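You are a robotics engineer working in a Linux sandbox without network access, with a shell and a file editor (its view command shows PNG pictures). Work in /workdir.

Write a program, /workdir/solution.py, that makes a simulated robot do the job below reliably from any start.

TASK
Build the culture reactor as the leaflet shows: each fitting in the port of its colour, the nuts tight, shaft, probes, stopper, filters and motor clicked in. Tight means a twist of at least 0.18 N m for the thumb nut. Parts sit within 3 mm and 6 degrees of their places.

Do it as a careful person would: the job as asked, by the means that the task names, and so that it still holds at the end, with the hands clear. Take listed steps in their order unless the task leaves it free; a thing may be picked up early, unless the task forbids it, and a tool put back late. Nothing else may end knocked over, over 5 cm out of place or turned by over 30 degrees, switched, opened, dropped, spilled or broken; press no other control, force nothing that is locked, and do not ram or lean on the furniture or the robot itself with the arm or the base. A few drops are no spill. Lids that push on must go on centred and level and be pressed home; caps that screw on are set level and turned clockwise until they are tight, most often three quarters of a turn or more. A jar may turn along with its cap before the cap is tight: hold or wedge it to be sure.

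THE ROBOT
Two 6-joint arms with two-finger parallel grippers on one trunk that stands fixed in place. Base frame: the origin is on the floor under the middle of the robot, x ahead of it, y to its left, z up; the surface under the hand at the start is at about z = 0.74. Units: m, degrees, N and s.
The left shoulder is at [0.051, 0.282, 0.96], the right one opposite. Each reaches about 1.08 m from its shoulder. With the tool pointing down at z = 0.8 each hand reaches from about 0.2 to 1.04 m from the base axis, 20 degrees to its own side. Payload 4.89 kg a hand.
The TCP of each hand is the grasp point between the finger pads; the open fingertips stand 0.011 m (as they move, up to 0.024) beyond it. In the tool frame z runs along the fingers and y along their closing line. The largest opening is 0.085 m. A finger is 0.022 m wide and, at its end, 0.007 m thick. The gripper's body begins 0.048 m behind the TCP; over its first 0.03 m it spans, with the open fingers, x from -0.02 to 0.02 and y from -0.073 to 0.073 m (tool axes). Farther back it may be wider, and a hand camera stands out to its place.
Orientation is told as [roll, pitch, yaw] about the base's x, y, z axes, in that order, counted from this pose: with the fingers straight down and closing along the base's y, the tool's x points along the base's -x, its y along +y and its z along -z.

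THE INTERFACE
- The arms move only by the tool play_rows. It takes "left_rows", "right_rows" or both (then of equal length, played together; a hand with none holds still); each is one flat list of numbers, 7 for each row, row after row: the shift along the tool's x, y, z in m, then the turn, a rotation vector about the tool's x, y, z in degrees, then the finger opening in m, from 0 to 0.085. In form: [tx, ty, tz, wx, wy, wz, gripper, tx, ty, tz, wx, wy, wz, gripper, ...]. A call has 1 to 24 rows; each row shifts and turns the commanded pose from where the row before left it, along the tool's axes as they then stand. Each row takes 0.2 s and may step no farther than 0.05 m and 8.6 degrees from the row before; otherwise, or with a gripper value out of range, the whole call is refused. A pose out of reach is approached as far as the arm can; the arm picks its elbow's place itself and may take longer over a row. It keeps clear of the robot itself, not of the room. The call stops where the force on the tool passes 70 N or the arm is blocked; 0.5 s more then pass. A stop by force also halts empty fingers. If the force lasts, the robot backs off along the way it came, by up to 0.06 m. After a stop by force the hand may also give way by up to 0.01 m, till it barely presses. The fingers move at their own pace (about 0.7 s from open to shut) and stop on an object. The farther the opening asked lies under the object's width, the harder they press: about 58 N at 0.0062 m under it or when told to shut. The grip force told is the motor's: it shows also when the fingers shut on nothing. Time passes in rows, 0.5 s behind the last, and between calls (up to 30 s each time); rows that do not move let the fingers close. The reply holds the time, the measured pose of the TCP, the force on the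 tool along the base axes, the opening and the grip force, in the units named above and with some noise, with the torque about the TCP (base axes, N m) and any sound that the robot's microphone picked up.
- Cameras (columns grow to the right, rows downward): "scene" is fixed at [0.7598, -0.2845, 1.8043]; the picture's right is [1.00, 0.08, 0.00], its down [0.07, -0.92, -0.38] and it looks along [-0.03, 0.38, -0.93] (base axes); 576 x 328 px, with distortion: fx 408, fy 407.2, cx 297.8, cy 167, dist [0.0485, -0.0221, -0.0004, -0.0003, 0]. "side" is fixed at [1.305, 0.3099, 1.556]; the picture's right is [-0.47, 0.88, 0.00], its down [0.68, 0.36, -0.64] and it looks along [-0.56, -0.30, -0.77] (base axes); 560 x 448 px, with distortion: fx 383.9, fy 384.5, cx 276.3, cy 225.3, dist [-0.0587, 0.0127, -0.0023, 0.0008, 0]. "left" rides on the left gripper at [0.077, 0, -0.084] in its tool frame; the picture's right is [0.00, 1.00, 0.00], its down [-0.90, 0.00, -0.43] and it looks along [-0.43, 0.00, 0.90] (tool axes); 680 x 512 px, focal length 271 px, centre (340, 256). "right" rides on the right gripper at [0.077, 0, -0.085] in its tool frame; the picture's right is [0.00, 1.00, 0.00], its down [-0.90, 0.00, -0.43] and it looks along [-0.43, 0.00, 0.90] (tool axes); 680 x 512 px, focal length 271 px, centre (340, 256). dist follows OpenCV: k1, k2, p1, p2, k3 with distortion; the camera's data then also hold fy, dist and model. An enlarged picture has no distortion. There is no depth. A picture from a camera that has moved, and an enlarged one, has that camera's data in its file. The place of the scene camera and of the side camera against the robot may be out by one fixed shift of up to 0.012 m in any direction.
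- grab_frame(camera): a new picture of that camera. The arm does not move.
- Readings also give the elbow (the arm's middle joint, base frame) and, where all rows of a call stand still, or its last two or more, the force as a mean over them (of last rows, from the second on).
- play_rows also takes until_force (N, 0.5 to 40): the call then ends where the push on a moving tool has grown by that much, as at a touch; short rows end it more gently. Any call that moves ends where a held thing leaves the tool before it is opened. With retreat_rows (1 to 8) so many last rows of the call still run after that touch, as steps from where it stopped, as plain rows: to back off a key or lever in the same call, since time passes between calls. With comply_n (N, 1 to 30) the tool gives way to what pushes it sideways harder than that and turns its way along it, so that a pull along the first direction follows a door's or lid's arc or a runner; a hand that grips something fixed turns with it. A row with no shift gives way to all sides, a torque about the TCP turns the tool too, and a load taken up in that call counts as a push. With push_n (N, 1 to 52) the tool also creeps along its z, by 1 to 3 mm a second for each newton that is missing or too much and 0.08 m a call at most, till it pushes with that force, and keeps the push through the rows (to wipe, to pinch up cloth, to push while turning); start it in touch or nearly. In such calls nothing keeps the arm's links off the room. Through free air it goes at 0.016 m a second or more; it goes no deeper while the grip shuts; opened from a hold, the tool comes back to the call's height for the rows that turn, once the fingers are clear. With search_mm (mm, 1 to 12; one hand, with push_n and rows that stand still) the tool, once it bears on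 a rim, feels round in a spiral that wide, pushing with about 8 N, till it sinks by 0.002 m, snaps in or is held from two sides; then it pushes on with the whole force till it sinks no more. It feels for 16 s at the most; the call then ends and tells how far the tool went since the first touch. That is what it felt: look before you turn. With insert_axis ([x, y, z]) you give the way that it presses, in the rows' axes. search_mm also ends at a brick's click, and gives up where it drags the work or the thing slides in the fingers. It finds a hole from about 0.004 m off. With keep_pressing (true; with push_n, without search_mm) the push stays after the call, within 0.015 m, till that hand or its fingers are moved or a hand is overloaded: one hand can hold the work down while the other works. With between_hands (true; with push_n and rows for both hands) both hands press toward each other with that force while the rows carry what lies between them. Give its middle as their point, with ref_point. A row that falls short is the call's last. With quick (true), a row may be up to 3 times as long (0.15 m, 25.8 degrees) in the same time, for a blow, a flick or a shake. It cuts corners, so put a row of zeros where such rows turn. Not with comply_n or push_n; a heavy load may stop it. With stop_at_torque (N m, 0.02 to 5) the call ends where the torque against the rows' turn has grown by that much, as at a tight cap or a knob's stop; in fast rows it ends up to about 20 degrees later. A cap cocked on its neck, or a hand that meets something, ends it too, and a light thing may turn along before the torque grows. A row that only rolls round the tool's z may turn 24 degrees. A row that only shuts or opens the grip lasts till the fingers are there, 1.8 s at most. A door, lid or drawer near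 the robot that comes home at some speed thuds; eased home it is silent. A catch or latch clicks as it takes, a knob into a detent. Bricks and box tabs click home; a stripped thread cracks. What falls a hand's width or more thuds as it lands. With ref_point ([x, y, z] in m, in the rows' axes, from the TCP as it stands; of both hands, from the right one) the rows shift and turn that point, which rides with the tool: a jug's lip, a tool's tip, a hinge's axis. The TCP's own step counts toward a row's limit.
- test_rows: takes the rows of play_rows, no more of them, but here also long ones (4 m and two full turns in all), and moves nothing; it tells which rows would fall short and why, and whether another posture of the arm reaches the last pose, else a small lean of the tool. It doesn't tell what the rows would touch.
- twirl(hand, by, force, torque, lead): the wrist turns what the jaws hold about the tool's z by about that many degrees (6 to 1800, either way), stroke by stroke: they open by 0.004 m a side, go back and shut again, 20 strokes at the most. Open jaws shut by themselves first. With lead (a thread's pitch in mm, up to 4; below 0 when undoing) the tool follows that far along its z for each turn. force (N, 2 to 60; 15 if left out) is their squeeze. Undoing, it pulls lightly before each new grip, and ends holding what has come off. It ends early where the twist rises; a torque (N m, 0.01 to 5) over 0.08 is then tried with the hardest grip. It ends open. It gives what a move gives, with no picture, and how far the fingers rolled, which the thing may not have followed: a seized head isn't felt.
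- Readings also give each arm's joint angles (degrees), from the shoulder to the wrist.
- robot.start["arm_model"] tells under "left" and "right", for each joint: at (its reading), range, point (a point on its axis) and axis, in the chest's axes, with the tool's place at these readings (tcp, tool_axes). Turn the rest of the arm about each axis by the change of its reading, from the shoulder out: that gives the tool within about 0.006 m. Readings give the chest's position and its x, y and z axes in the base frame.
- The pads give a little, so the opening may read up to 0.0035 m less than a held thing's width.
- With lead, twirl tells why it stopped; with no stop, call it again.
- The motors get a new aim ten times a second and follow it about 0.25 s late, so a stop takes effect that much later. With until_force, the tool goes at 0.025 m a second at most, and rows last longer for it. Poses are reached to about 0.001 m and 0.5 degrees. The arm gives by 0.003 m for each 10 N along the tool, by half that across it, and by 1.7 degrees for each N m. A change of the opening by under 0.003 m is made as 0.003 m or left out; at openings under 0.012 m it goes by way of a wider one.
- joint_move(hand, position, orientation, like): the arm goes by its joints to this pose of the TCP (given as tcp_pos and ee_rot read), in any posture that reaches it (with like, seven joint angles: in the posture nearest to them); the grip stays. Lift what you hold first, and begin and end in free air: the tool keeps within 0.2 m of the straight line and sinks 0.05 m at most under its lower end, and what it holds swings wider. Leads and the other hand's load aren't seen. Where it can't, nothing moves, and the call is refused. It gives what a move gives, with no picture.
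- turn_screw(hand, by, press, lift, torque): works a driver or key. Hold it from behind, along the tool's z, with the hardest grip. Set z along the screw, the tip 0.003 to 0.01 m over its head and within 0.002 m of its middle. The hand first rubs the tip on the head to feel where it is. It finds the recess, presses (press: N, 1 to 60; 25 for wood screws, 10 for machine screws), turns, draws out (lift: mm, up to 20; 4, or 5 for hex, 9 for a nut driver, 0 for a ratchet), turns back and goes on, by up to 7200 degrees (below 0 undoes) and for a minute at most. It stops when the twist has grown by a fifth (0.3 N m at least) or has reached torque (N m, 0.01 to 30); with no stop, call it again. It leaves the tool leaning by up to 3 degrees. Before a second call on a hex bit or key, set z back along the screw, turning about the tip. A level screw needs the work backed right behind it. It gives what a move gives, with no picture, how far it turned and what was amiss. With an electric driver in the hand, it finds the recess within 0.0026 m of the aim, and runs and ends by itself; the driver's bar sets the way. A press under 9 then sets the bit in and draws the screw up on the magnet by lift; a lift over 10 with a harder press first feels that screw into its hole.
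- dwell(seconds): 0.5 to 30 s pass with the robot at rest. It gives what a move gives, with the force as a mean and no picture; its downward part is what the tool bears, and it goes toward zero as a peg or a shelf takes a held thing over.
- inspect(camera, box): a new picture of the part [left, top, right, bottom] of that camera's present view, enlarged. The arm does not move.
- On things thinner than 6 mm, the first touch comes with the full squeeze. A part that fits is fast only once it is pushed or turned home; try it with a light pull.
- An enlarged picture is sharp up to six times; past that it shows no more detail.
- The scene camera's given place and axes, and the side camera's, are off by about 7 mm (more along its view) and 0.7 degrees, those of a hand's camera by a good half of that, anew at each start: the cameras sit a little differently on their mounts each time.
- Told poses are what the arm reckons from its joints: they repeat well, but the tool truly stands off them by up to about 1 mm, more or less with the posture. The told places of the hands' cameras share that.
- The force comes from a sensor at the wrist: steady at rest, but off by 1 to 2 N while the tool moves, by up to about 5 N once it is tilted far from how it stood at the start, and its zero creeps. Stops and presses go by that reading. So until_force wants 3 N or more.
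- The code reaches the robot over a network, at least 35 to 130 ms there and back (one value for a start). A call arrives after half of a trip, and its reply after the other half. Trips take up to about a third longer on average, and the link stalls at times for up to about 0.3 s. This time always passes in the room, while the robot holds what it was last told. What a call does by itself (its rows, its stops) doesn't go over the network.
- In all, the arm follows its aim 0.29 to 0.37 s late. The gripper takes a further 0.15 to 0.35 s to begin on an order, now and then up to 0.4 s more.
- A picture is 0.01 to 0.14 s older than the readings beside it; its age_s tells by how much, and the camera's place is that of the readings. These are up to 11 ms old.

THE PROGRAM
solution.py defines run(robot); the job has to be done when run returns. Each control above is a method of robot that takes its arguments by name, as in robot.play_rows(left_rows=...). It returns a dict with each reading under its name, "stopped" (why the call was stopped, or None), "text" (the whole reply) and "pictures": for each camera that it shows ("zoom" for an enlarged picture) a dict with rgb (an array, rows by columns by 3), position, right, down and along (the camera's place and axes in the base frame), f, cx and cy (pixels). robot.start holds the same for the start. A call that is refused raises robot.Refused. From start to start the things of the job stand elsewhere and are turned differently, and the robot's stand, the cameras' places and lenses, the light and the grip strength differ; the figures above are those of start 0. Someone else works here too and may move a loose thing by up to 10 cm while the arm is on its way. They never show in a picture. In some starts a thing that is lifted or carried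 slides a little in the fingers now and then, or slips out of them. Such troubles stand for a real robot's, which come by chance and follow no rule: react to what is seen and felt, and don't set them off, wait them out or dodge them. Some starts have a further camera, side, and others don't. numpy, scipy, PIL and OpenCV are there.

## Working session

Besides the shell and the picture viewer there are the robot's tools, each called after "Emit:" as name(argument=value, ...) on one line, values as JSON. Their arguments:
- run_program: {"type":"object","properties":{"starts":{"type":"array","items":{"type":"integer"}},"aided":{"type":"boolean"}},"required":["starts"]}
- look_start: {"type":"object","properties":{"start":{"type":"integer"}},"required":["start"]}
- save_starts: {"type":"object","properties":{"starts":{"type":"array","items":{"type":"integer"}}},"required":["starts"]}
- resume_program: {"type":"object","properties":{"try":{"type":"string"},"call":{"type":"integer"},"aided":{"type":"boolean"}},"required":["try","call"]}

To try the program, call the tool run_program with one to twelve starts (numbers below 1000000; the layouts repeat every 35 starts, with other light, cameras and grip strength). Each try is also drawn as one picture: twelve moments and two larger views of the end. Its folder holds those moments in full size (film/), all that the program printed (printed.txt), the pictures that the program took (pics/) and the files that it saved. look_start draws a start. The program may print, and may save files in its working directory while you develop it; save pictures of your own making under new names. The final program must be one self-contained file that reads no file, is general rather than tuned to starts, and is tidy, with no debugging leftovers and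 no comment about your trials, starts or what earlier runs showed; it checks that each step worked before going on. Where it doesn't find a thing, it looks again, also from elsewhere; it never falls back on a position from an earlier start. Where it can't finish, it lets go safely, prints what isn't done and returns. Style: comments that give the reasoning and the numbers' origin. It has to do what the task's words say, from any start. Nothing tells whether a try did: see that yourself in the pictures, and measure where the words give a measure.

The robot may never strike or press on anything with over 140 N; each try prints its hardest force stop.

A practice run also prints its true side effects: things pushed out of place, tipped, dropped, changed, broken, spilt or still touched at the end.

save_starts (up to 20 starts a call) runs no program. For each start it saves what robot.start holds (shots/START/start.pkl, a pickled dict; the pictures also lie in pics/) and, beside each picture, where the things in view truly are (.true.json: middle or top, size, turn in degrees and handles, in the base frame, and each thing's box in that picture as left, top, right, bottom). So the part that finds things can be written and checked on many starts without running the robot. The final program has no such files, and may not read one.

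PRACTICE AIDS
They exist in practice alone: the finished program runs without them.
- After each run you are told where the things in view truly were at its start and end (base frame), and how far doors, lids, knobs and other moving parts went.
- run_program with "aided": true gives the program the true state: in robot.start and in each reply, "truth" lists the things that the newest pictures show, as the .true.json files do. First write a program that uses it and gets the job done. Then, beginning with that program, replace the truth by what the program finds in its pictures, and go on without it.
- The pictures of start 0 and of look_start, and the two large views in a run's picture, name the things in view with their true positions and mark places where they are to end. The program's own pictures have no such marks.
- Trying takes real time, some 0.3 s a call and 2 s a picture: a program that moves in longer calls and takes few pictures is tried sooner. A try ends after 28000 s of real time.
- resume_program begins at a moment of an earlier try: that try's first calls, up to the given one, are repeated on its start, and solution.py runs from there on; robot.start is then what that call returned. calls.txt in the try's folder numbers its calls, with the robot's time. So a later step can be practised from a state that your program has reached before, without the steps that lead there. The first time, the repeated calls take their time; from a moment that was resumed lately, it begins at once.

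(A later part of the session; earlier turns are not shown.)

View /workdir/tmp/a.png

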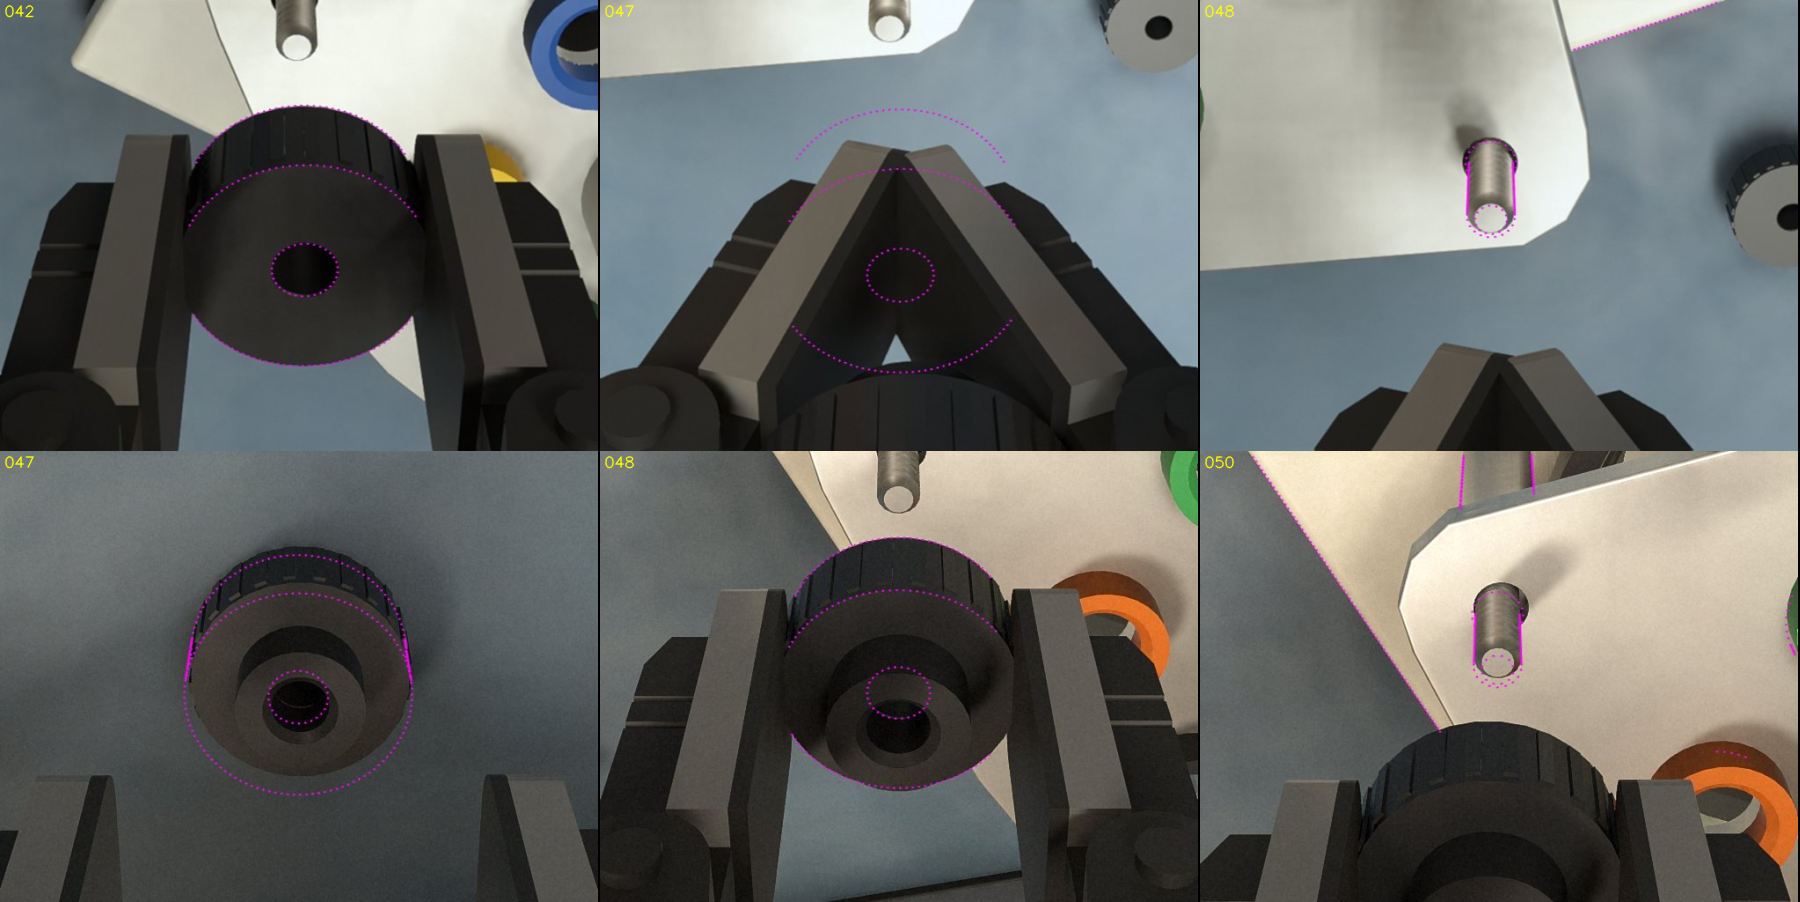

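```bash
cd /workdir/dev; sed -n 255,275p p6_hand.py; cat p7_job.py | head -260
```

```text
            columns = [[*shift, 0, 0, 0] for shift in (slide * x, 0.4 * MM * y, slide * z)]
            columns += [[*np.cross(w, trial.middle - pivot), *w] for w in np.radians([swing * y, swing * across, 3 * T[:3, 2]])]
            refine({trial: np.array(columns).T}, [view], others, FINE)
            return best(trial.T, np.zeros((1, 3)), 0.4 * MM)

        def search(poses, shifts, count, *freedoms):
            trials = sorted((best(T, shifts, 0.6 * MM) for T in poses), key=lambda trial: -trial[0])
            return max((fitted(T, *freedoms) for T in [thing.T, *[T for _, T in trials[:count]]]), key=lambda fit: fit[0])
        slides = shift_grid(0.01, 0.8 * MM, x, z)
        spun = spins(thing.T, np.arange(-24, 25, round(2 * step)) if kind.period else [0])
        if kind.keyed:  # too many turns to try each with every swing
            spun = [thing.T, max(spun, key=lambda T: best(T, slides, 1.2 * MM)[0])]
        slid = search([pose(pivot, turn(y, swing) @ turn(across, roll)) @ pose(-pivot) @ T for T in spun
                       for swing in np.arange(-16, 16, step) for roll in (-step, 0, step)], slides, 8, 2 * MM, 4)
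        kept = search([thing.T], shift_grid(1.6 * MM, 0.4 * MM, *view.T[:3, :2].T), 1, 0.4 * MM, 1.2)
        changed = slid[0] > kept[0] + 0.06
        log('hold', '%.2f' % kept[0], dm(thing.T, kept[1]), 'SLID' if changed else 'slid', '%.2f' % slid[0], dm(thing.T, slid[1]), (thing.moved((slid if changed else kept)[1]), view))  # dev
        thing.T = (slid if changed else kept)[1]
        self.hold = inverse(self.at) @ thing.T
        return changed

from p6_hand import *


# ---------------------------------------------------------------- the whole job

# Points of the bench that the left hand looks at, with its yaw and lean; the right hand's are mirrored.
SURVEY = ((0.62, 0.38, 0, -8), (0.86, 0.45, 75, 0), (0.98, 0.36, 0, 14), (0.92, 0.10, -30, 14), (0.68, 0.08, -90, -8),
          (0.42, 0.08, -150, -8), (0.40, 0.30, -150, -8))
NEAR = 0.805  # from this distance to the base's middle, the arm works all three studs with the fingers down
ATTEMPTS, SEARCHES = 8, 9  # how many tries and how many surveys of the bench one step may take
CLICKS = ('stirrer shaft', 'blanking stopper', 'temperature probe', 'oxygen probe', 'acidity probe', 'filter', 'motor')
FITTINGS = {'blanking stopper': ('black', 14), 'temperature probe': ('yellow', 60), 'oxygen probe': ('blue', 70),
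            'acidity probe': ('red', 70), 'vent condenser': ('orange', 40), 'air pipe': ('green', 75)}  # port, stem

# The leaflet's steps: the part, what it goes on, and its Seat. The lower rings are let go early,
# where the palm is still clear of the shaft's top, and slide down the rest.
STEPS = [('stirrer shaft', 'base', (0, 0, BEARING_FLOOR), 18, 0),
         ('steel impeller', 'stirrer shaft', (0, 0, 18), 103, 26),
         ('spacer sleeve', 'stirrer shaft', (0, 0, 37), 84, 14),
         ('plastic impeller', 'stirrer shaft', (0, 0, 57), 64, 0),
         ('head plate', 'base', (0, 0, VESSEL_TOP), 38, 0),
         *[('thumb nut', 'base', (*round_about(STUD_CIRCLE, a), VESSEL_TOP + PLATE_TOP), 16, 6) for a in STUD_ANGLES],
         ('drive coupling', 'stirrer shaft', (0, 0, 107), 14, 0),
         *[(name, 'head plate', (*round_about(PORT_CIRCLE, PORTS[port]), COLLAR_TOP - stem), stem, 0)
           for name, (port, stem) in FITTINGS.items()],
         ('filter', 'vent condenser', (0, 0, 77), 9, 0),
         ('filter', 'air pipe', (0, 0, 112), 9, 0),
         ('motor', 'head plate', (0, 0, 13), 29, 0)]


class Job:
    def __init__(self, robot):
        self.robot, self.world = robot, World()
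        self.hands = [Hand(robot, side, self.world) for side in ('left', 'right')]
        self.base, self.builder = self.world.one('base'), None
        self.ready = False  # whether the base is within reach and measured
        self.surveys, self.fitted = 0, []

    def use(self, hand):
        """Only one hand is over the bench at a time."""
        for other in self.hands:
            if other is not hand:
                other.park()
        return hand

    def on_bench(self):
        """The small parts that lie about."""
        return [t for t in self.world.things if t.kind and not t.carrier and t.name not in BIG
                and not any(hand.held is t for hand in self.hands)]

    # ---- finding things

    def survey(self):
        """Pictures of the whole bench from 0.48 m above it, each time from somewhat different places."""
        views, aside = [], 0.06 * heading(135 * self.surveys) * (self.surveys > 0)
        self.surveys += 1
        for hand in sorted(self.hands, key=lambda hand: hand is (self.builder or self.hands[0])):
            for x, y, yaw, lean in SURVEY:
                point = aside + (x, y * hand.sign, TABLE)
                T = viewpoint(point, yaw * hand.sign, lean, 8, 0.48 / math.cos(math.radians(lean + 8)))
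                if hand.linkage.reaches(T):
                    self.use(hand).go(T, grip=OPEN)
                    hand.move(still=1)
                    views.append(hand.picture([140, 0, 540, 301]))  # the part that is clear of the fingers
        return views

    def nearest_hand(self, point):
        """The building hand, whose camera is known best, unless the point is far from it."""
        return self.use(min(self.hands, key=lambda hand: flat_distance(point, hand.linkage.foot) - 0.1 * (hand is self.builder)))

    def find_lost(self):
        world = self.world
        for again in range(3):
            if not any(thing.lost for thing in world.things):
                break
            self.ready &= not self.base.lost
            for thing in self.on_bench():  # as a last resort: one part may have been taken for another
                thing.lost |= again == 2
            views = self.survey()
            find_big_things(views, world)
            if self.builder:  # the reactor hides much from afar
                for yaw in (0, 90, 180, 270):
                    with contextlib.suppress(Trouble):
                        views.append(self.use(self.builder).peer(self.base, self.base.middle, 0.17, 0.38, yaw, 25))
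            found = find_small_parts(views, world, self.on_bench())
            log('survey', [(t.name[:5], mm(t.middle[:2])) for t in world.things[1:] if t.name in BIG], 'LOST' * any(t.lost for t in world.things), [t.name for t in world.things if t.lost], views)  # dev
            for thing in found if self.builder else ():  # what has fallen may lie in any way
                with contextlib.suppress(Trouble):
                    self.nearest_hand(thing.middle).examine(thing)
            places = Plan(views).clutter([t for t in world.things[1:] if not t.lost], world.shelves())
            log('clutter', mm(places[:8]))  # dev
            for _ in range(4):
                lost = [thing for thing in world.things if thing.lost and thing.name not in BIG]
                if lost and places:
                    with contextlib.suppress(Trouble):
                        self.nearest_hand(places[0]).scrutinise(lost, places[0])
                    places = [place for place in places if np.linalg.norm((place - places[0]) * (1, 1, 0.3)) > 0.02]

    def take_stock(self):
        for hand in self.hands:
            hand.rise(CRUISE + 0.01 - hand.aim[2, 3])
        self.find_lost()
        rack = self.world.one('rack')
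        self.builder = min(self.hands, key=lambda hand: max(flat_distance(self.base.middle, hand.linkage.foot),
                                                            flat_distance(rack.middle, hand.linkage.foot) - 0.06))

    def measure_base(self, yaws):
        """Measures the base; from several sides, also how the camera sits on its mount."""
        hand, (seen, others) = self.use(self.builder), self.world.whole(self.base)
        top = apply(seen.T, (0, 0, VESSEL_TOP * MM))
        outward = bearing(top - hand.linkage.foot)
        views = [hand.peer(self.base, top, 0.1, distance, outward + yaw, slant)
                 for yaw, (distance, slant) in zip(yaws, itertools.cycle([(0.19, 25), (0.28, 10)]))]
        seen.T = best_poses(seen, spins(seen.T, range(-12, 13, 2)), views, others, shift_grid(0.015, 1.5 * MM), 1.5 * MM)[0]
        if agreement(seen, views, others, tolerance=1.5 * MM)[0][0] < PRESENT:
            hand.miss(self.base, 'the base is not where it was')
        arms = [hand] if len(views) > 2 else []
        refine({seen: freedom(3 * MM, yaw=2)}, views, others, (2 * MM, *FINE, 0.3 * MM), arms)
        log('base', mm(seen.T[:3, 3]), '%.2f' % bearing(seen.T[:, 0]), dm(self.base.T, seen.T), 'agree %.2f %.2f' % (agreement(seen, views, others)[0][0], agreement(seen, views, others, tolerance=1.5 * MM)[0][0]), dm(np.eye(4), hand.camera_fix), *[(seen, v) for v in views])  # dev
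        hand.calibrated |= bool(arms)
        self.world.move(self.base, seen.T)

    # ---- making room

    def space(self, points, ignore):
        """How far each place on the bench is from the nearest thing or from the edge."""
        skins = np.concatenate([thing.skin[::3, :2] for thing in self.world.apart_from(*ignore)])
        return np.minimum(KDTree(skins).query(points[:, :2])[0], self.world.inside_bench(points) - 0.005)

    def free_spots(self, thing, ignore=()):
        """Places on the bench within reach of the building arm, those that are roomy and near the part first."""
        grid = np.mgrid[0.3:1:0.015, -0.5:0.6:0.015].reshape(2, -1).T
        grid = grid[[0.4 < flat_distance(point, self.builder.linkage.foot) < 0.89 for point in grid]]
        room = self.space(grid, [thing, *ignore]) - thing.shape.ball[1]
        merit = np.minimum(room, 0.08) - 0.1 * np.linalg.norm(grid - thing.middle[:2], axis=1)
        spots = []
        for k in np.argsort(-merit):
            if room[k] > 0.006 and all(flat_distance(grid[k], spot) > 0.05 for spot in spots):
                spots.append(grid[k])
        return spots[:16]

    def rack_seat(self, thing):
        return Seat(self.world.one('rack'), rack_place(thing.name), RACK_TOP - RACK_FLOOR)

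    def placings(self, hand, thing, grasp, spot, tilts, new=lambda T: True):
        """The seats on the spot in which the hand can set the part down with that grasp, its axis at one of the tilts."""
        kind, opening = thing.kind, thing.kind.width + RELEASE
        if spot is None:
            if hand.puts(thing, grasp, self.rack_seat(thing)) is not None:
                yield self.rack_seat(thing)
            return
        for tilt in tilts:
            for spin in np.array([90, 270][:2 if tilt else 1]) - bearing(grasp[:3, 1]):  # keeps the closing line level
                rest = kind.rest(tilt, spin)
                frames = np.array([standing(*spot, yaw=yaw) @ rest for yaw in ALL_ROUND])
                for frame in hand.stances(frames[list(map(new, frames))], grasp, opening, HOVER, thing):
                    yield Seat(None, frame)
                    if not tilt and not kind.keyed:
                        break

    def laying(self, hand, thing, grasp):
        """A seat on the bench in which the part is upright if it can stand, and else flat, or as nearly so as the
        grasp allows; it topples the rest of the way."""
        best, spots = 0 if thing.kind.stands else thing.kind.rests[0], self.free_spots(thing)[:8]
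        tilts = sorted([best, *range(10, 180, 10)], key=lambda tilt: abs(tilt - best))
        tilts = [tilt for tilt in tilts if abs(tilt - angle(grasp[:3, 2], -UP)) < 63]
        return next((seat for tilt in tilts for spot in spots for seat in self.placings(hand, thing, grasp, spot, [tilt])), None)

    def relocation(self, thing, suits, spots):
        """A hand, a grasp and a seat that suits, on one of the spots; the spot None is the part's hole in the rack."""
        def way(T):
            return tuple(np.round(3 * T[:3, 1 if thing.kind.keyed else 2]))
        takes, kind = {}, thing.kind
        tilts = [0] * bool(kind.stands) + kind.rests[:1] * (not kind.period)
        for hand in self.hands:  # with the fingers as nearly straight down as may be, a few for each lean
            every = sorted(hand.takes(thing), key=lambda grasp: round((thing.T @ grasp)[2, 2], 2))
            leans = itertools.groupby(every, lambda grasp: round(grasp[2, 2], 2))
            takes[hand] = [grasp for _, same in leans for grasp in itertools.islice(same, 2 if thing.kind.keyed else 3)]
        for spot in spots:
            tried = set()
            for hand in sorted(self.hands, key=lambda hand: hand is not self.builder):
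                for grasp in takes[hand]:
                    for seat in self.placings(hand, thing, grasp, spot, tilts, lambda T: way(T) not in tried):
                        if way(seat.T) not in tried and suits(seat.T):
                            return hand, grasp, seat
                        tried.add(way(seat.T))
        return None

    def relocate(self, thing, suits, spots=None):
        """Sets the part down in a pose that suits, if there is a way to."""
        spots = spots or [None] * (thing.name in RACK and not thing.carrier) + self.free_spots(thing)
        return self.transfer(thing, lambda: self.relocation(thing, suits, spots))

    def transfer(self, thing, plan):
        """Moves the part as the plan says, if that gives a hand, a grasp and a seat."""
        view = None
        for _ in range(3):  # the plan is made again once the hand that is to take the part has measured it
            found = plan()
            if not found:
                return False
            hand, grasp, seat = found
            if view and view.arm is hand:
                break
            view = self.use(hand).examine(thing)
        log('relocate', thing.name, hand.side, mm(seat.T[:2, 3]), 'lean %.0f' % angle(-grasp[:3, 2], UP), 'tilt %.0f to %.0f' % (thing.tilt, angle(seat.T[:3, 2], UP)))  # dev
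        hand.pick(thing, grasp, view)
        hand.release(seat, hand.place(seat))
        return True

    def rough_move(self, thing):
        """A hand, a grasp and a seat that get the part into the open and no less upright, pinched wherever it can be."""
        usual, best = KINDS[thing.name], (np.inf, None, None)
        hands = sorted(self.hands, key=lambda hand: flat_distance(thing.middle, hand.linkage.foot))
        for hand, thing.kind in itertools.product(hands, [usual, *usual.pinches]):
            # For a part that stands, the grasp most nearly along its axis; for one that lies, most nearly across it.
            takes = sorted(hand.takes(thing), key=lambda grasp: grasp[2, 2] if usual.stands else abs(grasp[2, 2]))
            for grasp in takes[:3]:
                seat = self.laying(hand, thing, grasp)
                amiss = abs(angle(seat.T[:3, 2], UP) - 90 * (not usual.stands)) if seat else np.inf
                best = min(best, (amiss, thing.kind, (hand, grasp, seat)), key=lambda option: option[0])
            if best[0] < 15:
                break
        thing.kind = best[1] or usual
        return best[2]

    def shift_roughly(self, thing):
        try:
            if not self.transfer(thing, lambda: self.rough_move(thing)):
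                return False
        finally:
            if not any(hand.held for hand in self.hands):
                thing.kind = KINDS[thing.name]
        self.nearest_hand(thing.middle).examine(thing)
        return True

    def dig_out(self, thing):
        """Takes away a part that stands close to the end of this one that is less hemmed in."""
        movable = [t for t in self.on_bench() + self.world.laden(self.world.one('rack'))[1:] if t is not thing]
        ends = apply(thing.T, np.array([[0.1], [0.9]]) * thing.kind.length * UP)
        end = min(ends, key=lambda end: sum(math.exp(-flat_distance(t.middle, end) / 0.03) for t in self.world.apart_from(thing)))
        near = sorted(movable, key=lambda t: flat_distance(t.middle, end))
        return any(self.shift_roughly(t) for t in near if flat_distance(t.middle, end) < 0.06)

    def put_down(self, hand, anyhow=False):
        """Puts the held part back in its hole in the rack or, failing that, on a free spot."""
        thing, grasp = hand.held, inverse(hand.hold)
        seats = self.placings(hand, thing, grasp, None, []) if thing.name in RACK and not anyhow else iter(())
        seat = next(seats, None) or self.laying(hand, thing, grasp)
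        if seat is None:
            raise Trouble(f'there is nowhere to put the {thing.name} down')
        log('put down', thing.name, mm(seat.T[:3, 3]))  # dev
        self.use(hand).release(seat, hand.place(seat))

    def clear_away(self, thing, points):
        """Moves the part to where it is well away from all the points, if there is a way to."""
        tree = KDTree(points[:, :2])
        return self.relocate(thing, lambda T: tree.query(thing.moved(T).skin[:, :2])[0].min() > 0.04)

    def make_room(self, thing, suits):
        """Clears the spot with the fewest small parts on it, of those to which the part could then be moved."""
```

```bash
cd /workdir/dev; cat p7_job.py | sed -n 261,490p
```

```text
        small = [t for t in self.on_bench() if t is not thing]
        everything, radius = self.world.things, thing.shape.ball[1]

        def blockers(spot):
            return [t for t in small if flat_distance(t.middle, spot) < radius + t.shape.ball[1] + 0.01]
        for spot in sorted(self.free_spots(thing, small), key=lambda spot: len(blockers(spot))):
            self.world.things = self.world.apart_from(*blockers(spot))
            found = self.relocation(thing, suits, [spot])
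            self.world.things = everything
            if found and all(self.clear_away(t, shift_grid(radius, 0.01) + (*spot, 0)) for t in blockers(spot)):
                return self.relocate(thing, suits, [spot])
        return False

    def could(self, thing, seat, steepest):
        """A test of whether the building hand could take the part to the seat from a given pose."""
        def test(T):
            before, thing.T = thing.T, T
            grasp = self.builder.plan(thing, seat, steepest)
            thing.T = before
            return grasp is not None
        return test

    def base_near(self):
        """Whether the base is near enough, or has to do since the plate covers the wall by which it is slid."""
        covered = self.world.one('head plate').carrier is not None
        return covered or flat_distance(self.base.middle, self.builder.linkage.foot) < NEAR + 0.012

    def base_slide(self, stuck):
        """The shortest slide that brings the base within reach past the stuck parts, and the parts in its way."""
        base, foot, options = self.base, self.builder.linkage.foot, []
        if self.base_near():
            return np.zeros(3), []
        things = [t for t in self.world.apart_from(base) if not t.carrier]
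        skins = [apply(inverse(base.T), t.skin[::3])[:, :2] for t in things]
        for shift in shift_grid(0.22, 0.01):
            if NEAR - 0.04 < flat_distance(base.middle + shift, foot) < NEAR:
                way = np.linspace(0.2, 1, 5)[:, None, None] * (shift @ base.T[:3, :3])[:2]
                blockers = [t for t, skin in zip(things, skins) if within(skin - way, base.shape.box[:, :2], 0.012).any()]
                if all(t.kind and t not in stuck for t in blockers):
                    options.append((np.linalg.norm(shift) + 0.05 * len(blockers), shift, blockers))
        if not options:
            raise Trouble('there is no room to bring the base within reach')
        return min(options, key=lambda option: option[0])[1:]

    def cut_off(self, shift):
        """The loose parts that no hand could take once the base is slid so and the reactor has its full height."""
        self.world.things.append(Thing('reactor', base_shape().drum(20, 210, 55), shifted(self.base.T, shift)))
        parts = [t for t in self.on_bench() if all(next(hand.takes(t), None) is None for hand in self.hands)]
        self.world.things.pop()
        return parts

    def set_up_base(self):
        """Brings the base within reach and measures it. First go the parts that lie in its way, and those that
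        would end up out of reach behind it."""
        stuck = []
        for _ in range(12):
            shift, blockers = self.base_slide(stuck)
            way = np.concatenate([self.base.skin + k * shift for k in (0.5, 1)])
            if shift.any(): log('draw', mm(shift), [t.name for t in blockers])  # dev
            if blockers:
                if not self.clear_away(blockers[0], way) and not self.loosen(blockers[0]):
                    stuck.append(blockers[0])
                continue
            for thing in self.cut_off(shift):
                log('draw', 'cut off', thing.name)  # dev
                self.clear_away(thing, way)
            if shift.any():
                self.measure_base([0])
                self.builder.drag(self.base, shift)
            self.measure_base([0, 80, 150, -150, -80])
            self.ready = self.base_near()  # a slide may end early
            if self.ready:
                return
        raise Trouble('the base cannot be brought within reach')

    def draw_plate_near(self, plate):
        """Pulls the plate, which no hand can lift from where it lies, as far toward an arm as its way is clear."""
        hand = min(self.hands, key=lambda hand: flat_distance(plate.middle, hand.linkage.foot))
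        far = flat_distance(plate.middle, hand.linkage.foot)
        self.use(hand).examine(plate)
        for shift in sorted(shift_grid(0.1, 0.02), key=lambda shift: flat_distance(plate.middle + shift, hand.linkage.foot)):
            if flat_distance(plate.middle + shift, hand.linkage.foot) > far - 0.02:
                return
            way = raised(line(plate.T, shifted(plate.T, shift)), 0.01)
            if self.world.room(plate.shape, way, [plate]).min() > 0.01 and hand.pull(plate, shift):
                log('pulled', mm(shift))  # dev
                raise Trouble('the head plate had to be pulled nearer')

    def push_clear(self, thing):
        """Pushes a part that lies awkwardly toward where there is more room and an arm is nearer."""
        shifts = np.array([length * heading(way) for way in range(0, 360, 15) for length in (0.03, 0.06, 0.09, 0.13, 0.17)])
        ends = thing.middle + shifts
        far = np.min([np.linalg.norm((ends - hand.linkage.foot)[:, :2], axis=1) for hand in self.hands], 0)
        merit = np.minimum(self.space(ends, [thing]), 0.08) - 0.15 * np.linalg.norm(shifts, axis=1) - np.maximum(far - 0.87, 0) / 2
        hindered = min(self.world.room(thing.shape, raised(thing.T[None], 3 * MM), [thing])[0], 0) - 2 * MM
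        for k in np.argsort(-merit)[:60]:
            way = raised(line(thing.T, shifted(thing.T, shifts[k])), 3 * MM)
            if self.world.inside_bench(ends[k]) > 0.05 and self.world.room(thing.shape, way, [thing]).min() > hindered:
                for hand in self.hands:
                    if self.use(hand).shove(thing, shifts[k]):
                        hand.examine(thing)
                        return True
        return False

    def loosen(self, thing, lift=True):
        """Changes how an awkward part lies, or what lies round it. Tells whether anything could be done."""
        on_top = thing.foot[2] > TABLE + 0.03  # from there, a push would only drop it once more
        remedies = [self.dig_out, self.push_clear] if on_top else [self.push_clear, self.dig_out]
        remedies = [self.shift_roughly] * lift + remedies * (not thing.kind.keyed and not thing.carrier)
        return any(free(thing) for free in remedies)

    # ---- building

    def fetch(self, thing, seat):
        """Gets the part into the building hand, in a grasp that serves for the seat."""
        hand = self.builder
        direct = self.could(thing, seat, thing.kind.lean)
        for remedy in range(9):
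            if direct(thing.T):
                view = self.use(hand).examine(thing)
                grasp = hand.plan(thing, seat, thing.kind.lean)
                if grasp is not None:
                    log('pick', thing.name, 'lean %.0f' % angle(-grasp[:3, 2], UP), mm(grasp[:3, 3]))  # dev
                    return hand.pick(thing, grasp, view)
            if self.relocate(thing, direct) or self.make_room(thing, direct):
                continue
            if thing.kind.keyed:
                self.draw_plate_near(thing)
            # Failing that, it is first laid so that it can be stood up from there.
            stand = self.rack_seat(thing) if thing.name in RACK else Seat(None, standing(*self.free_spots(thing)[0]))
            standable = self.could(thing, stand, 60)
            if thing.tilt >= 25 and not thing.kind.period and not standable(thing.T) and self.relocate(thing, standable):
                continue
            if not self.loosen(thing, lift=remedy % 4 < 3):
                break
        for hand in self.hands:
            hand.shunned.clear()
        thing.lost = not thing.carrier  # it may lie otherwise than thought
        raise Trouble(f'there is no way to bring the {thing.name} to its place')

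    def fit_in(self, thing, seat):
        """Takes the step up from wherever it stands: the part loose, in the hand, or in its seat."""
        hand = self.builder
        if thing.carrier is seat.host:
            thing.T = seat.T
        else:
            if hand.held is not thing:
                self.fetch(thing, seat)
            spin = self.use(hand).place(seat)
            if thing.name in CLICKS and not hand.clicked() and angle(hand.aim[:3, 2], -UP) < 8:
                hand.push(28)  # with much more it would slide in the fingers
                log('  push', hand.force, hand.heard)  # dev
            hand.release(seat, spin)
        if thing.name in CLICKS and not hand.clicked():
            self.use(hand).press(thing)
        if thing.name == 'thumb nut':
            self.use(hand).tighten(thing)
        self.use(hand).confirm(thing, seat)
        # What has twice borne more than any push fit takes, and sits right, is home even if no click was heard.
        if thing.name in CLICKS and not hand.clicked() and hand.pressed.count(thing) < 2:
            raise Trouble(f'the {thing.name} did not click')
        self.fitted.append(thing)

    def look_in_seat(self, thing, seat):
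        """What slipped over its seat may have dropped in, where it hardly shows from afar."""
        if self.ready and not self.base.lost:
            thing.T, thing.carrier, thing.lost = seat.T, seat.host, False
            try:
                self.use(self.builder).confirm(thing, seat)
            except Trouble:
                thing.lost = thing.lost or thing.carrier is seat.host

    def choose(self, name):
        """The part of that name to go on with: one already under way, else the nearest."""
        parts = [t for t in self.world.named(name) if t not in self.fitted and not t.lost]
        if not parts:
            raise Trouble(f'the {name} cannot be found')
        return min(parts, key=lambda t: (t is not self.builder.held, t not in self.world.laden(self.base),
                                         flat_distance(t.middle, self.builder.linkage.foot)))

    def step(self, name, host, at, depth, short):
        seat, surveys = Seat(self.world.one(host), pose(np.array(at) * MM), depth, short), self.surveys
        self.builder.heard = ''
        for attempt in range(ATTEMPTS):
            if self.surveys >= surveys + SEARCHES:
                break
            try:
                for thing in self.world.named(name):
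                    if thing.lost and (flat_distance(thing.middle, seat.mouth) < 0.03 or self.surveys > surveys + 2):
                        self.look_in_seat(thing, seat)
                self.find_lost()
                for hand in self.hands:  # a part in the hand gets one more try as it is held
                    if hand.held and (hand is not self.builder or hand.held.name != name or hand.misses > 1):
                        self.put_down(hand, anyhow=hand.misses > 2)
                if not self.ready or attempt == 3:
                    self.set_up_base()
                return self.fit_in(self.choose(name), seat)
            except Exception as trouble:  # whatever it was, a new look and another attempt beat stopping half way
                print(f'{name}, attempt {attempt + 1}: {trouble}')
                log('TROUBLE', trouble, *[__import__('traceback').format_exc()[-600:]] * (not isinstance(trouble, Trouble)))  # dev
        raise Trouble(f'the {name} could not be fitted')

    def stand_back(self):
        """Leaves the hands empty and clear of the bench."""
        for hand in self.hands:
            for _ in range(3):
                with contextlib.suppress(Trouble):
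                    if hand.held:
                        self.put_down(hand)
                    hand.park()

    def stages(self):  # dev
        return [self.take_stock, *[functools.partial(self.step, *step) for step in STEPS]]  # dev


def run(robot):
    job = Job(robot)
    try:
        job.take_stock()
        for step in STEPS:
            job.step(*step)
        print('The reactor is built.')
    except Trouble as trouble:
        print(f'Stopped: {trouble}. Not fitted:', ', '.join(step[0] for step in STEPS[len(job.fitted):]))
    job.stand_back()
```

```bash
cd /workdir/dev; cat p4_arm.py
```

```text
from p3_vision import *


# ---------------------------------------------------------------- one arm

class Trouble(Exception):
    """A step went wrong; it can be tried again after a new look."""


OPEN = 0.085
CAMERA = pose((0.077, 0, -0.084), np.array([[0, -0.903, -0.43], [1, 0, 0], [0, -0.43, 0.903]]))  # in the tool
PICTURE, FOCAL = np.array([680, 512]), 271
CRUISE = 1.12  # TCP height that passes over everything; the leaflet, the tallest thing, ends at 1.0
TIGHT, ROOMY = 3 * MM, 15 * MM  # room to keep when going straight up or down, and when travelling


def viewpoint(point, yaw, lean, off, distance):
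    """The hand's pose from which the camera sees the point at that distance, `off` degrees from the tool's z
    toward the fingers."""
    axes = hand_axes(yaw, lean)
    ray = axes @ turn((0, 1, 0), -off) @ UP
    return pose(point - distance * ray - axes @ CAMERA[:3, 3], axes)


class Arm:
    def __init__(self, robot, side, world):
        self.robot, self.side, self.world = robot, side, world
        self.sign = 1 if side == 'left' else -1
        self.linkage = Linkage((0.06, 0.42 * self.sign, 0.96))  # the first joint, from robot.start["arm_model"]
        self.home = pose((0.32, 0.55 * self.sign, 1.15), hand_axes(0))  # out of the other arm's way
        self.camera_fix, self.calibrated = np.eye(4), False  # how the camera sits off its told place
        self.held, self.hold = None, None  # the part in the fingers and its pose in the tool's frame
        self.heard, self.sag = '', np.zeros(6)
        self.read(robot.start)
        self.aim, self.grip = self.at, min(self.opening, OPEN)  # what the arm was last told

    def read(self, reply):
        axes = Rotation.from_euler('xyz', reply[self.side + '_ee_rot'], degrees=True).as_matrix() @ FINGERS_DOWN
        self.at = pose(reply[self.side + '_tcp_pos'], axes)
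        self.force, self.torque = (np.array(reply[f'{self.side}_wrist_{what}']) for what in ('force', 'torque'))
        self.opening = reply[self.side + '_opening']
        self.heard += ' '.join(text for text in reply.get('text', '').split('\n') if 'heard' in text)
        if self.held:
            self.held.T = self.at @ self.hold
        return reply

    # ---- moving

    def play(self, path=(), grip=None, still=0, step=0.04, degrees=8.2, **options):
        """Runs through the poses in rows of at most that step and turn. Gives the reason of an early stop."""
        self.grip = self.grip if grip is None else float(np.clip(grip, 0, OPEN))
        fine = [T for A, B in zip([self.aim, *path], path) for T in line(A, B, step / 4, degrees / 4)]
        rows, stopped = [], None
        for T, following in itertools.zip_longest(fine, fine[1:]):
            farther = np.full(6, np.inf) if following is None else motion(self.aim, following)
            if np.linalg.norm(farther[:3]) > step or np.linalg.norm(farther[3:]) > degrees:
                rows.append([*motion(self.aim, T), self.grip])
                self.aim = T
        rows += [[0] * 6 + [self.grip]] * still
        for k in range(0, len(rows), 24):
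            flat = [round(float(value), 7) for row in rows[k:k + 24] for value in row]
            stopped = self.read(self.robot.play_rows(**{self.side + '_rows': flat}, **options))['stopped']
            if stopped:
                break
        if stopped: log('    stop', mm(self.at[:3, 3]), 'aim', dm(self.at, self.aim)[0], self.force, self.torque, stopped[:90])  # dev
        if stopped or 'push_n' in options:
            self.aim = self.at
        if self.held and (self.opening < self.held.kind.narrowest - 4 * MM or 'left the tool' in (stopped or '')):
            thing, self.held = self.held, None
            thing.T, thing.kind, thing.lost = standing(*thing.middle[:2]), KINDS[thing.name], True
            raise Trouble(f'the {thing.name} slipped out of the fingers')
        return stopped

    def move(self, path=(), **options):
        stopped = self.play(path, **options)
        if stopped:
            raise Trouble(stopped)

    def steer(self, T, **options):
        """Goes straight to a pose near by, allowing for how far the arm stands off its aim. Part of that is
        the joints' play, which comes out differently each time, so it is averaged over the last moves."""
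        self.sag = (self.sag + motion(self.at, self.aim)) / 2
        log('    off', *dm(self.aim, self.at))  # dev
        return self.play([T @ pose(self.sag[:3], turn(self.sag[3:], np.linalg.norm(self.sag[3:])))], still=1, **options)

    def room(self, path, opening, ignore=()):
        """For each pose, how far the hand, its load and the wrist stay from everything else."""
        ignore = [*ignore, self.held]
        elbow, fore, first, second = self.linkage.chain(self.linkage.joints(path)[0])[0]
        # Forearm and wrist are tubes 80 mm across, whose caps stand out a little beyond the joints.
        tubes = [(fore, elbow, (0.1, 0.2, 0.3, 0.45, 0.6)), (fore, first, (-0.15, 0.25, 0.65)),
                 (first, second, (-0.15, 0.3, 0.7, 1.15)), (second, path[:, :3, 3], (-0.08,))]
        balls = np.stack([a + k * (b - a) for a, b, shares in tubes for k in shares], 1)
        room = self.world.clearance(balls, ignore, 0.07).min(1) - 0.05
        return np.minimum(room, self.world.room(hand_shape(round(opening / MM)), path, ignore))

    def laden_room(self, path, opening):
        if not self.held:
            return self.room(path, opening)
        return np.minimum(self.room(path, self.opening), self.world.room(self.held.shape, path @ self.hold, [self.held]))

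    def climb(self, T, z):
        """The poses from T up to that height, drawing back toward the shoulder only as far as the reach demands.
        The last two joints hardly move in this, so they may be a little past their planned ends."""
        back = unit((self.linkage.foot - T[:3, 3]) * (1, 1, 0))
        path = np.tile(T, (max(math.ceil((z - T[2, 3]) / 0.01), 0) + 1, 1, 1))
        path[:, 2, 3] += 0.01 * np.arange(len(path))
        for k in range(1, len(path)):
            reached = self.linkage.joints(path[k:], 4)[1]
            if reached.all():
                break
            if not reached[0]:
                steps = np.tile(path[k], (14, 1, 1))
                steps[:, :3, 3] += np.outer(np.arange(1, 15) * 2 * MM, back)
                reached = self.linkage.joints(steps, 4)[1]
                if not reached.any():
                    return path[:k]
                path[k:, :2, 3] = steps[reached.argmax(), :2, 3]
        return path

    def open_above(self, T, opening, ignore=(), least=TIGHT):
        """Whether the hand can come down to the pose from above."""
        path = self.climb(T, CRUISE)
        return all(self.room(part, opening, ignore).min() > least for part in (path[1:6], path[6:14], path[14::2]) if len(part))

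    def lowered(self, up, across):
        """The same way, but low over the bench as far as that is clear, so that a part cannot fall far. The climb
        is made 0.2 m before the end at the latest, which is well off the base."""
        low = raised(across, up[0][2, 3] - up[-1][2, 3])
        fine = self.linkage.joints(low)[1] & (np.linalg.norm((low - across[-1])[:, :2, 3], axis=1) > 0.2)
        for k in range(np.cumprod(fine & (self.laden_room(low, self.grip) > ROOMY)).sum() - 1, 0, -2):
            climb = line(low[k], across[k])
            if self.laden_room(climb[::2], self.grip).min() > ROOMY:
                return up[:1], np.concatenate([low[:k + 1], climb, across[k + 1:]])
        return up, across

    def go(self, T, grip=None):
        """Goes up, across and down to the pose, as low as leaves room. Empty fingers change their opening
        on the way across. Where there is only a narrow way, it goes slowly and stops at a touch."""
        grip = self.grip if grip is None or self.held else grip
        top = max(self.aim[2, 3], T[2, 3])
        for narrow, z in itertools.product((False, True), (0, *np.arange(top, max(top, CRUISE) + 0.15, 0.04))):
            up, down = self.climb(self.aim, z), self.climb(T, z)
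            across = self.linkage.sweep(up[-1], down[-1])
            openings = np.linspace(grip, self.grip, 1 + math.ceil(abs(grip - self.grip) / 0.025))
            if any(self.laden_room(across[::-2], opening).min() < (2 * TIGHT if narrow else ROOMY) for opening in openings):
                continue
            rooms = self.laden_room(up[::2], self.grip), self.laden_room(down[::2], grip)
            if all(room.min() > min(TIGHT / 2, room[0] - 1 * MM) - 2 * MM * narrow for room in rooms):
                if narrow: log('  NARROW')  # dev
                care = {'until_force': 10} if narrow else {}
                if self.held and len(up) > 4:
                    up, across = self.lowered(up, across)
                self.move(up[1:], step=0.03, **care)
                self.move(across, grip=grip, step=0.025 if self.held else 0.04, **care)  # what slips is not flung far
                self.move(down[-2::-1], step=0.03, **care)
                self.sag = np.zeros(6)
                return
        raise Trouble('there is no clear way for the hand')

    def rise(self, by):
        """Rises out of a touch, and forgets what the touch may have left between the arm's aim and its place."""
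        self.move(self.climb(self.aim, self.aim[2, 3] + by)[1:], step=0.02, still=1)
        log('    risen', *dm(self.aim, self.at))  # dev
        self.aim = self.at

    def park(self):
        if np.abs(self.aim - self.home).max() > 0.01:
            self.go(self.home)

    # ---- looking

    def picture(self, box):
        reply = self.robot.inspect(camera=self.side, box=[int(round(edge)) for edge in box])
        return View(reply['pictures']['zoom'], self)

    def look(self, point, radius):
        """An enlarged picture that holds a ball of that radius round the point. It is taken once the arm is at
        rest, since a picture is older than the readings that tell the camera's place."""
        self.move(still=1)
        seen = apply(inverse(self.at @ CAMERA @ self.camera_fix), point)
        slant = np.linalg.norm(seen) / seen[2]  # things look stretched toward the picture's border
        half = PICTURE / 2 * np.clip(radius * FOCAL * slant / seen[2] / (PICTURE[1] / 2), 1 / 6, 1)
        middle = np.clip(seen[:2] / seen[2] * FOCAL + PICTURE / 2, half, PICTURE - half)
        return self.picture([*(middle - half), *(middle + half)])

    def sees(self, path, point, ignore):
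        """From which of the poses the camera has a free line to the point."""
        eyes = (path @ CAMERA)[:, :3, 3]
        sight = point + unit(eyes - point)[:, None] * np.arange(0.012, 0.15, 0.006)[:, None]
        return self.world.clearance(sight, [*ignore, self.held], 0.01).min(1) > 3 * MM

    def peer(self, thing, point, radius, distance, yaw=None, slant=10):
        """Goes to where the camera sees the point from about that distance, yaw and slant, and takes a picture."""
        yaw = bearing(-self.aim[:3, 0]) if yaw is None else yaw
        choices = np.array(list(itertools.product(range(0, 360, 15), (-20, 0, 20, 35), (0, 10, 25), (1, 1.4, 2))))
        poses = np.array([viewpoint(point, y, lean, off, distance * far) for y, lean, off, far in choices])
        y, lean, off, far = choices.T
        cost = np.abs(wrap(y - yaw)) / 6 + np.abs(lean) + np.abs(lean + off - slant) + 50 * far
        cost += 100 * ~self.sees(poses, point, [thing])
        order = [k for k in np.argsort(cost) if self.linkage.joints(poses[k])[1][0]]
        for k in order[:200]:
            if self.laden_room(poses[k:k + 1], OPEN)[0] > ROOMY and self.open_above(poses[k], OPEN):
                self.go(poses[k], grip=OPEN)  # open fingers hide the least
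                return self.look(point, radius)
        raise Trouble(f'the camera cannot be brought to the {thing.name}')
```

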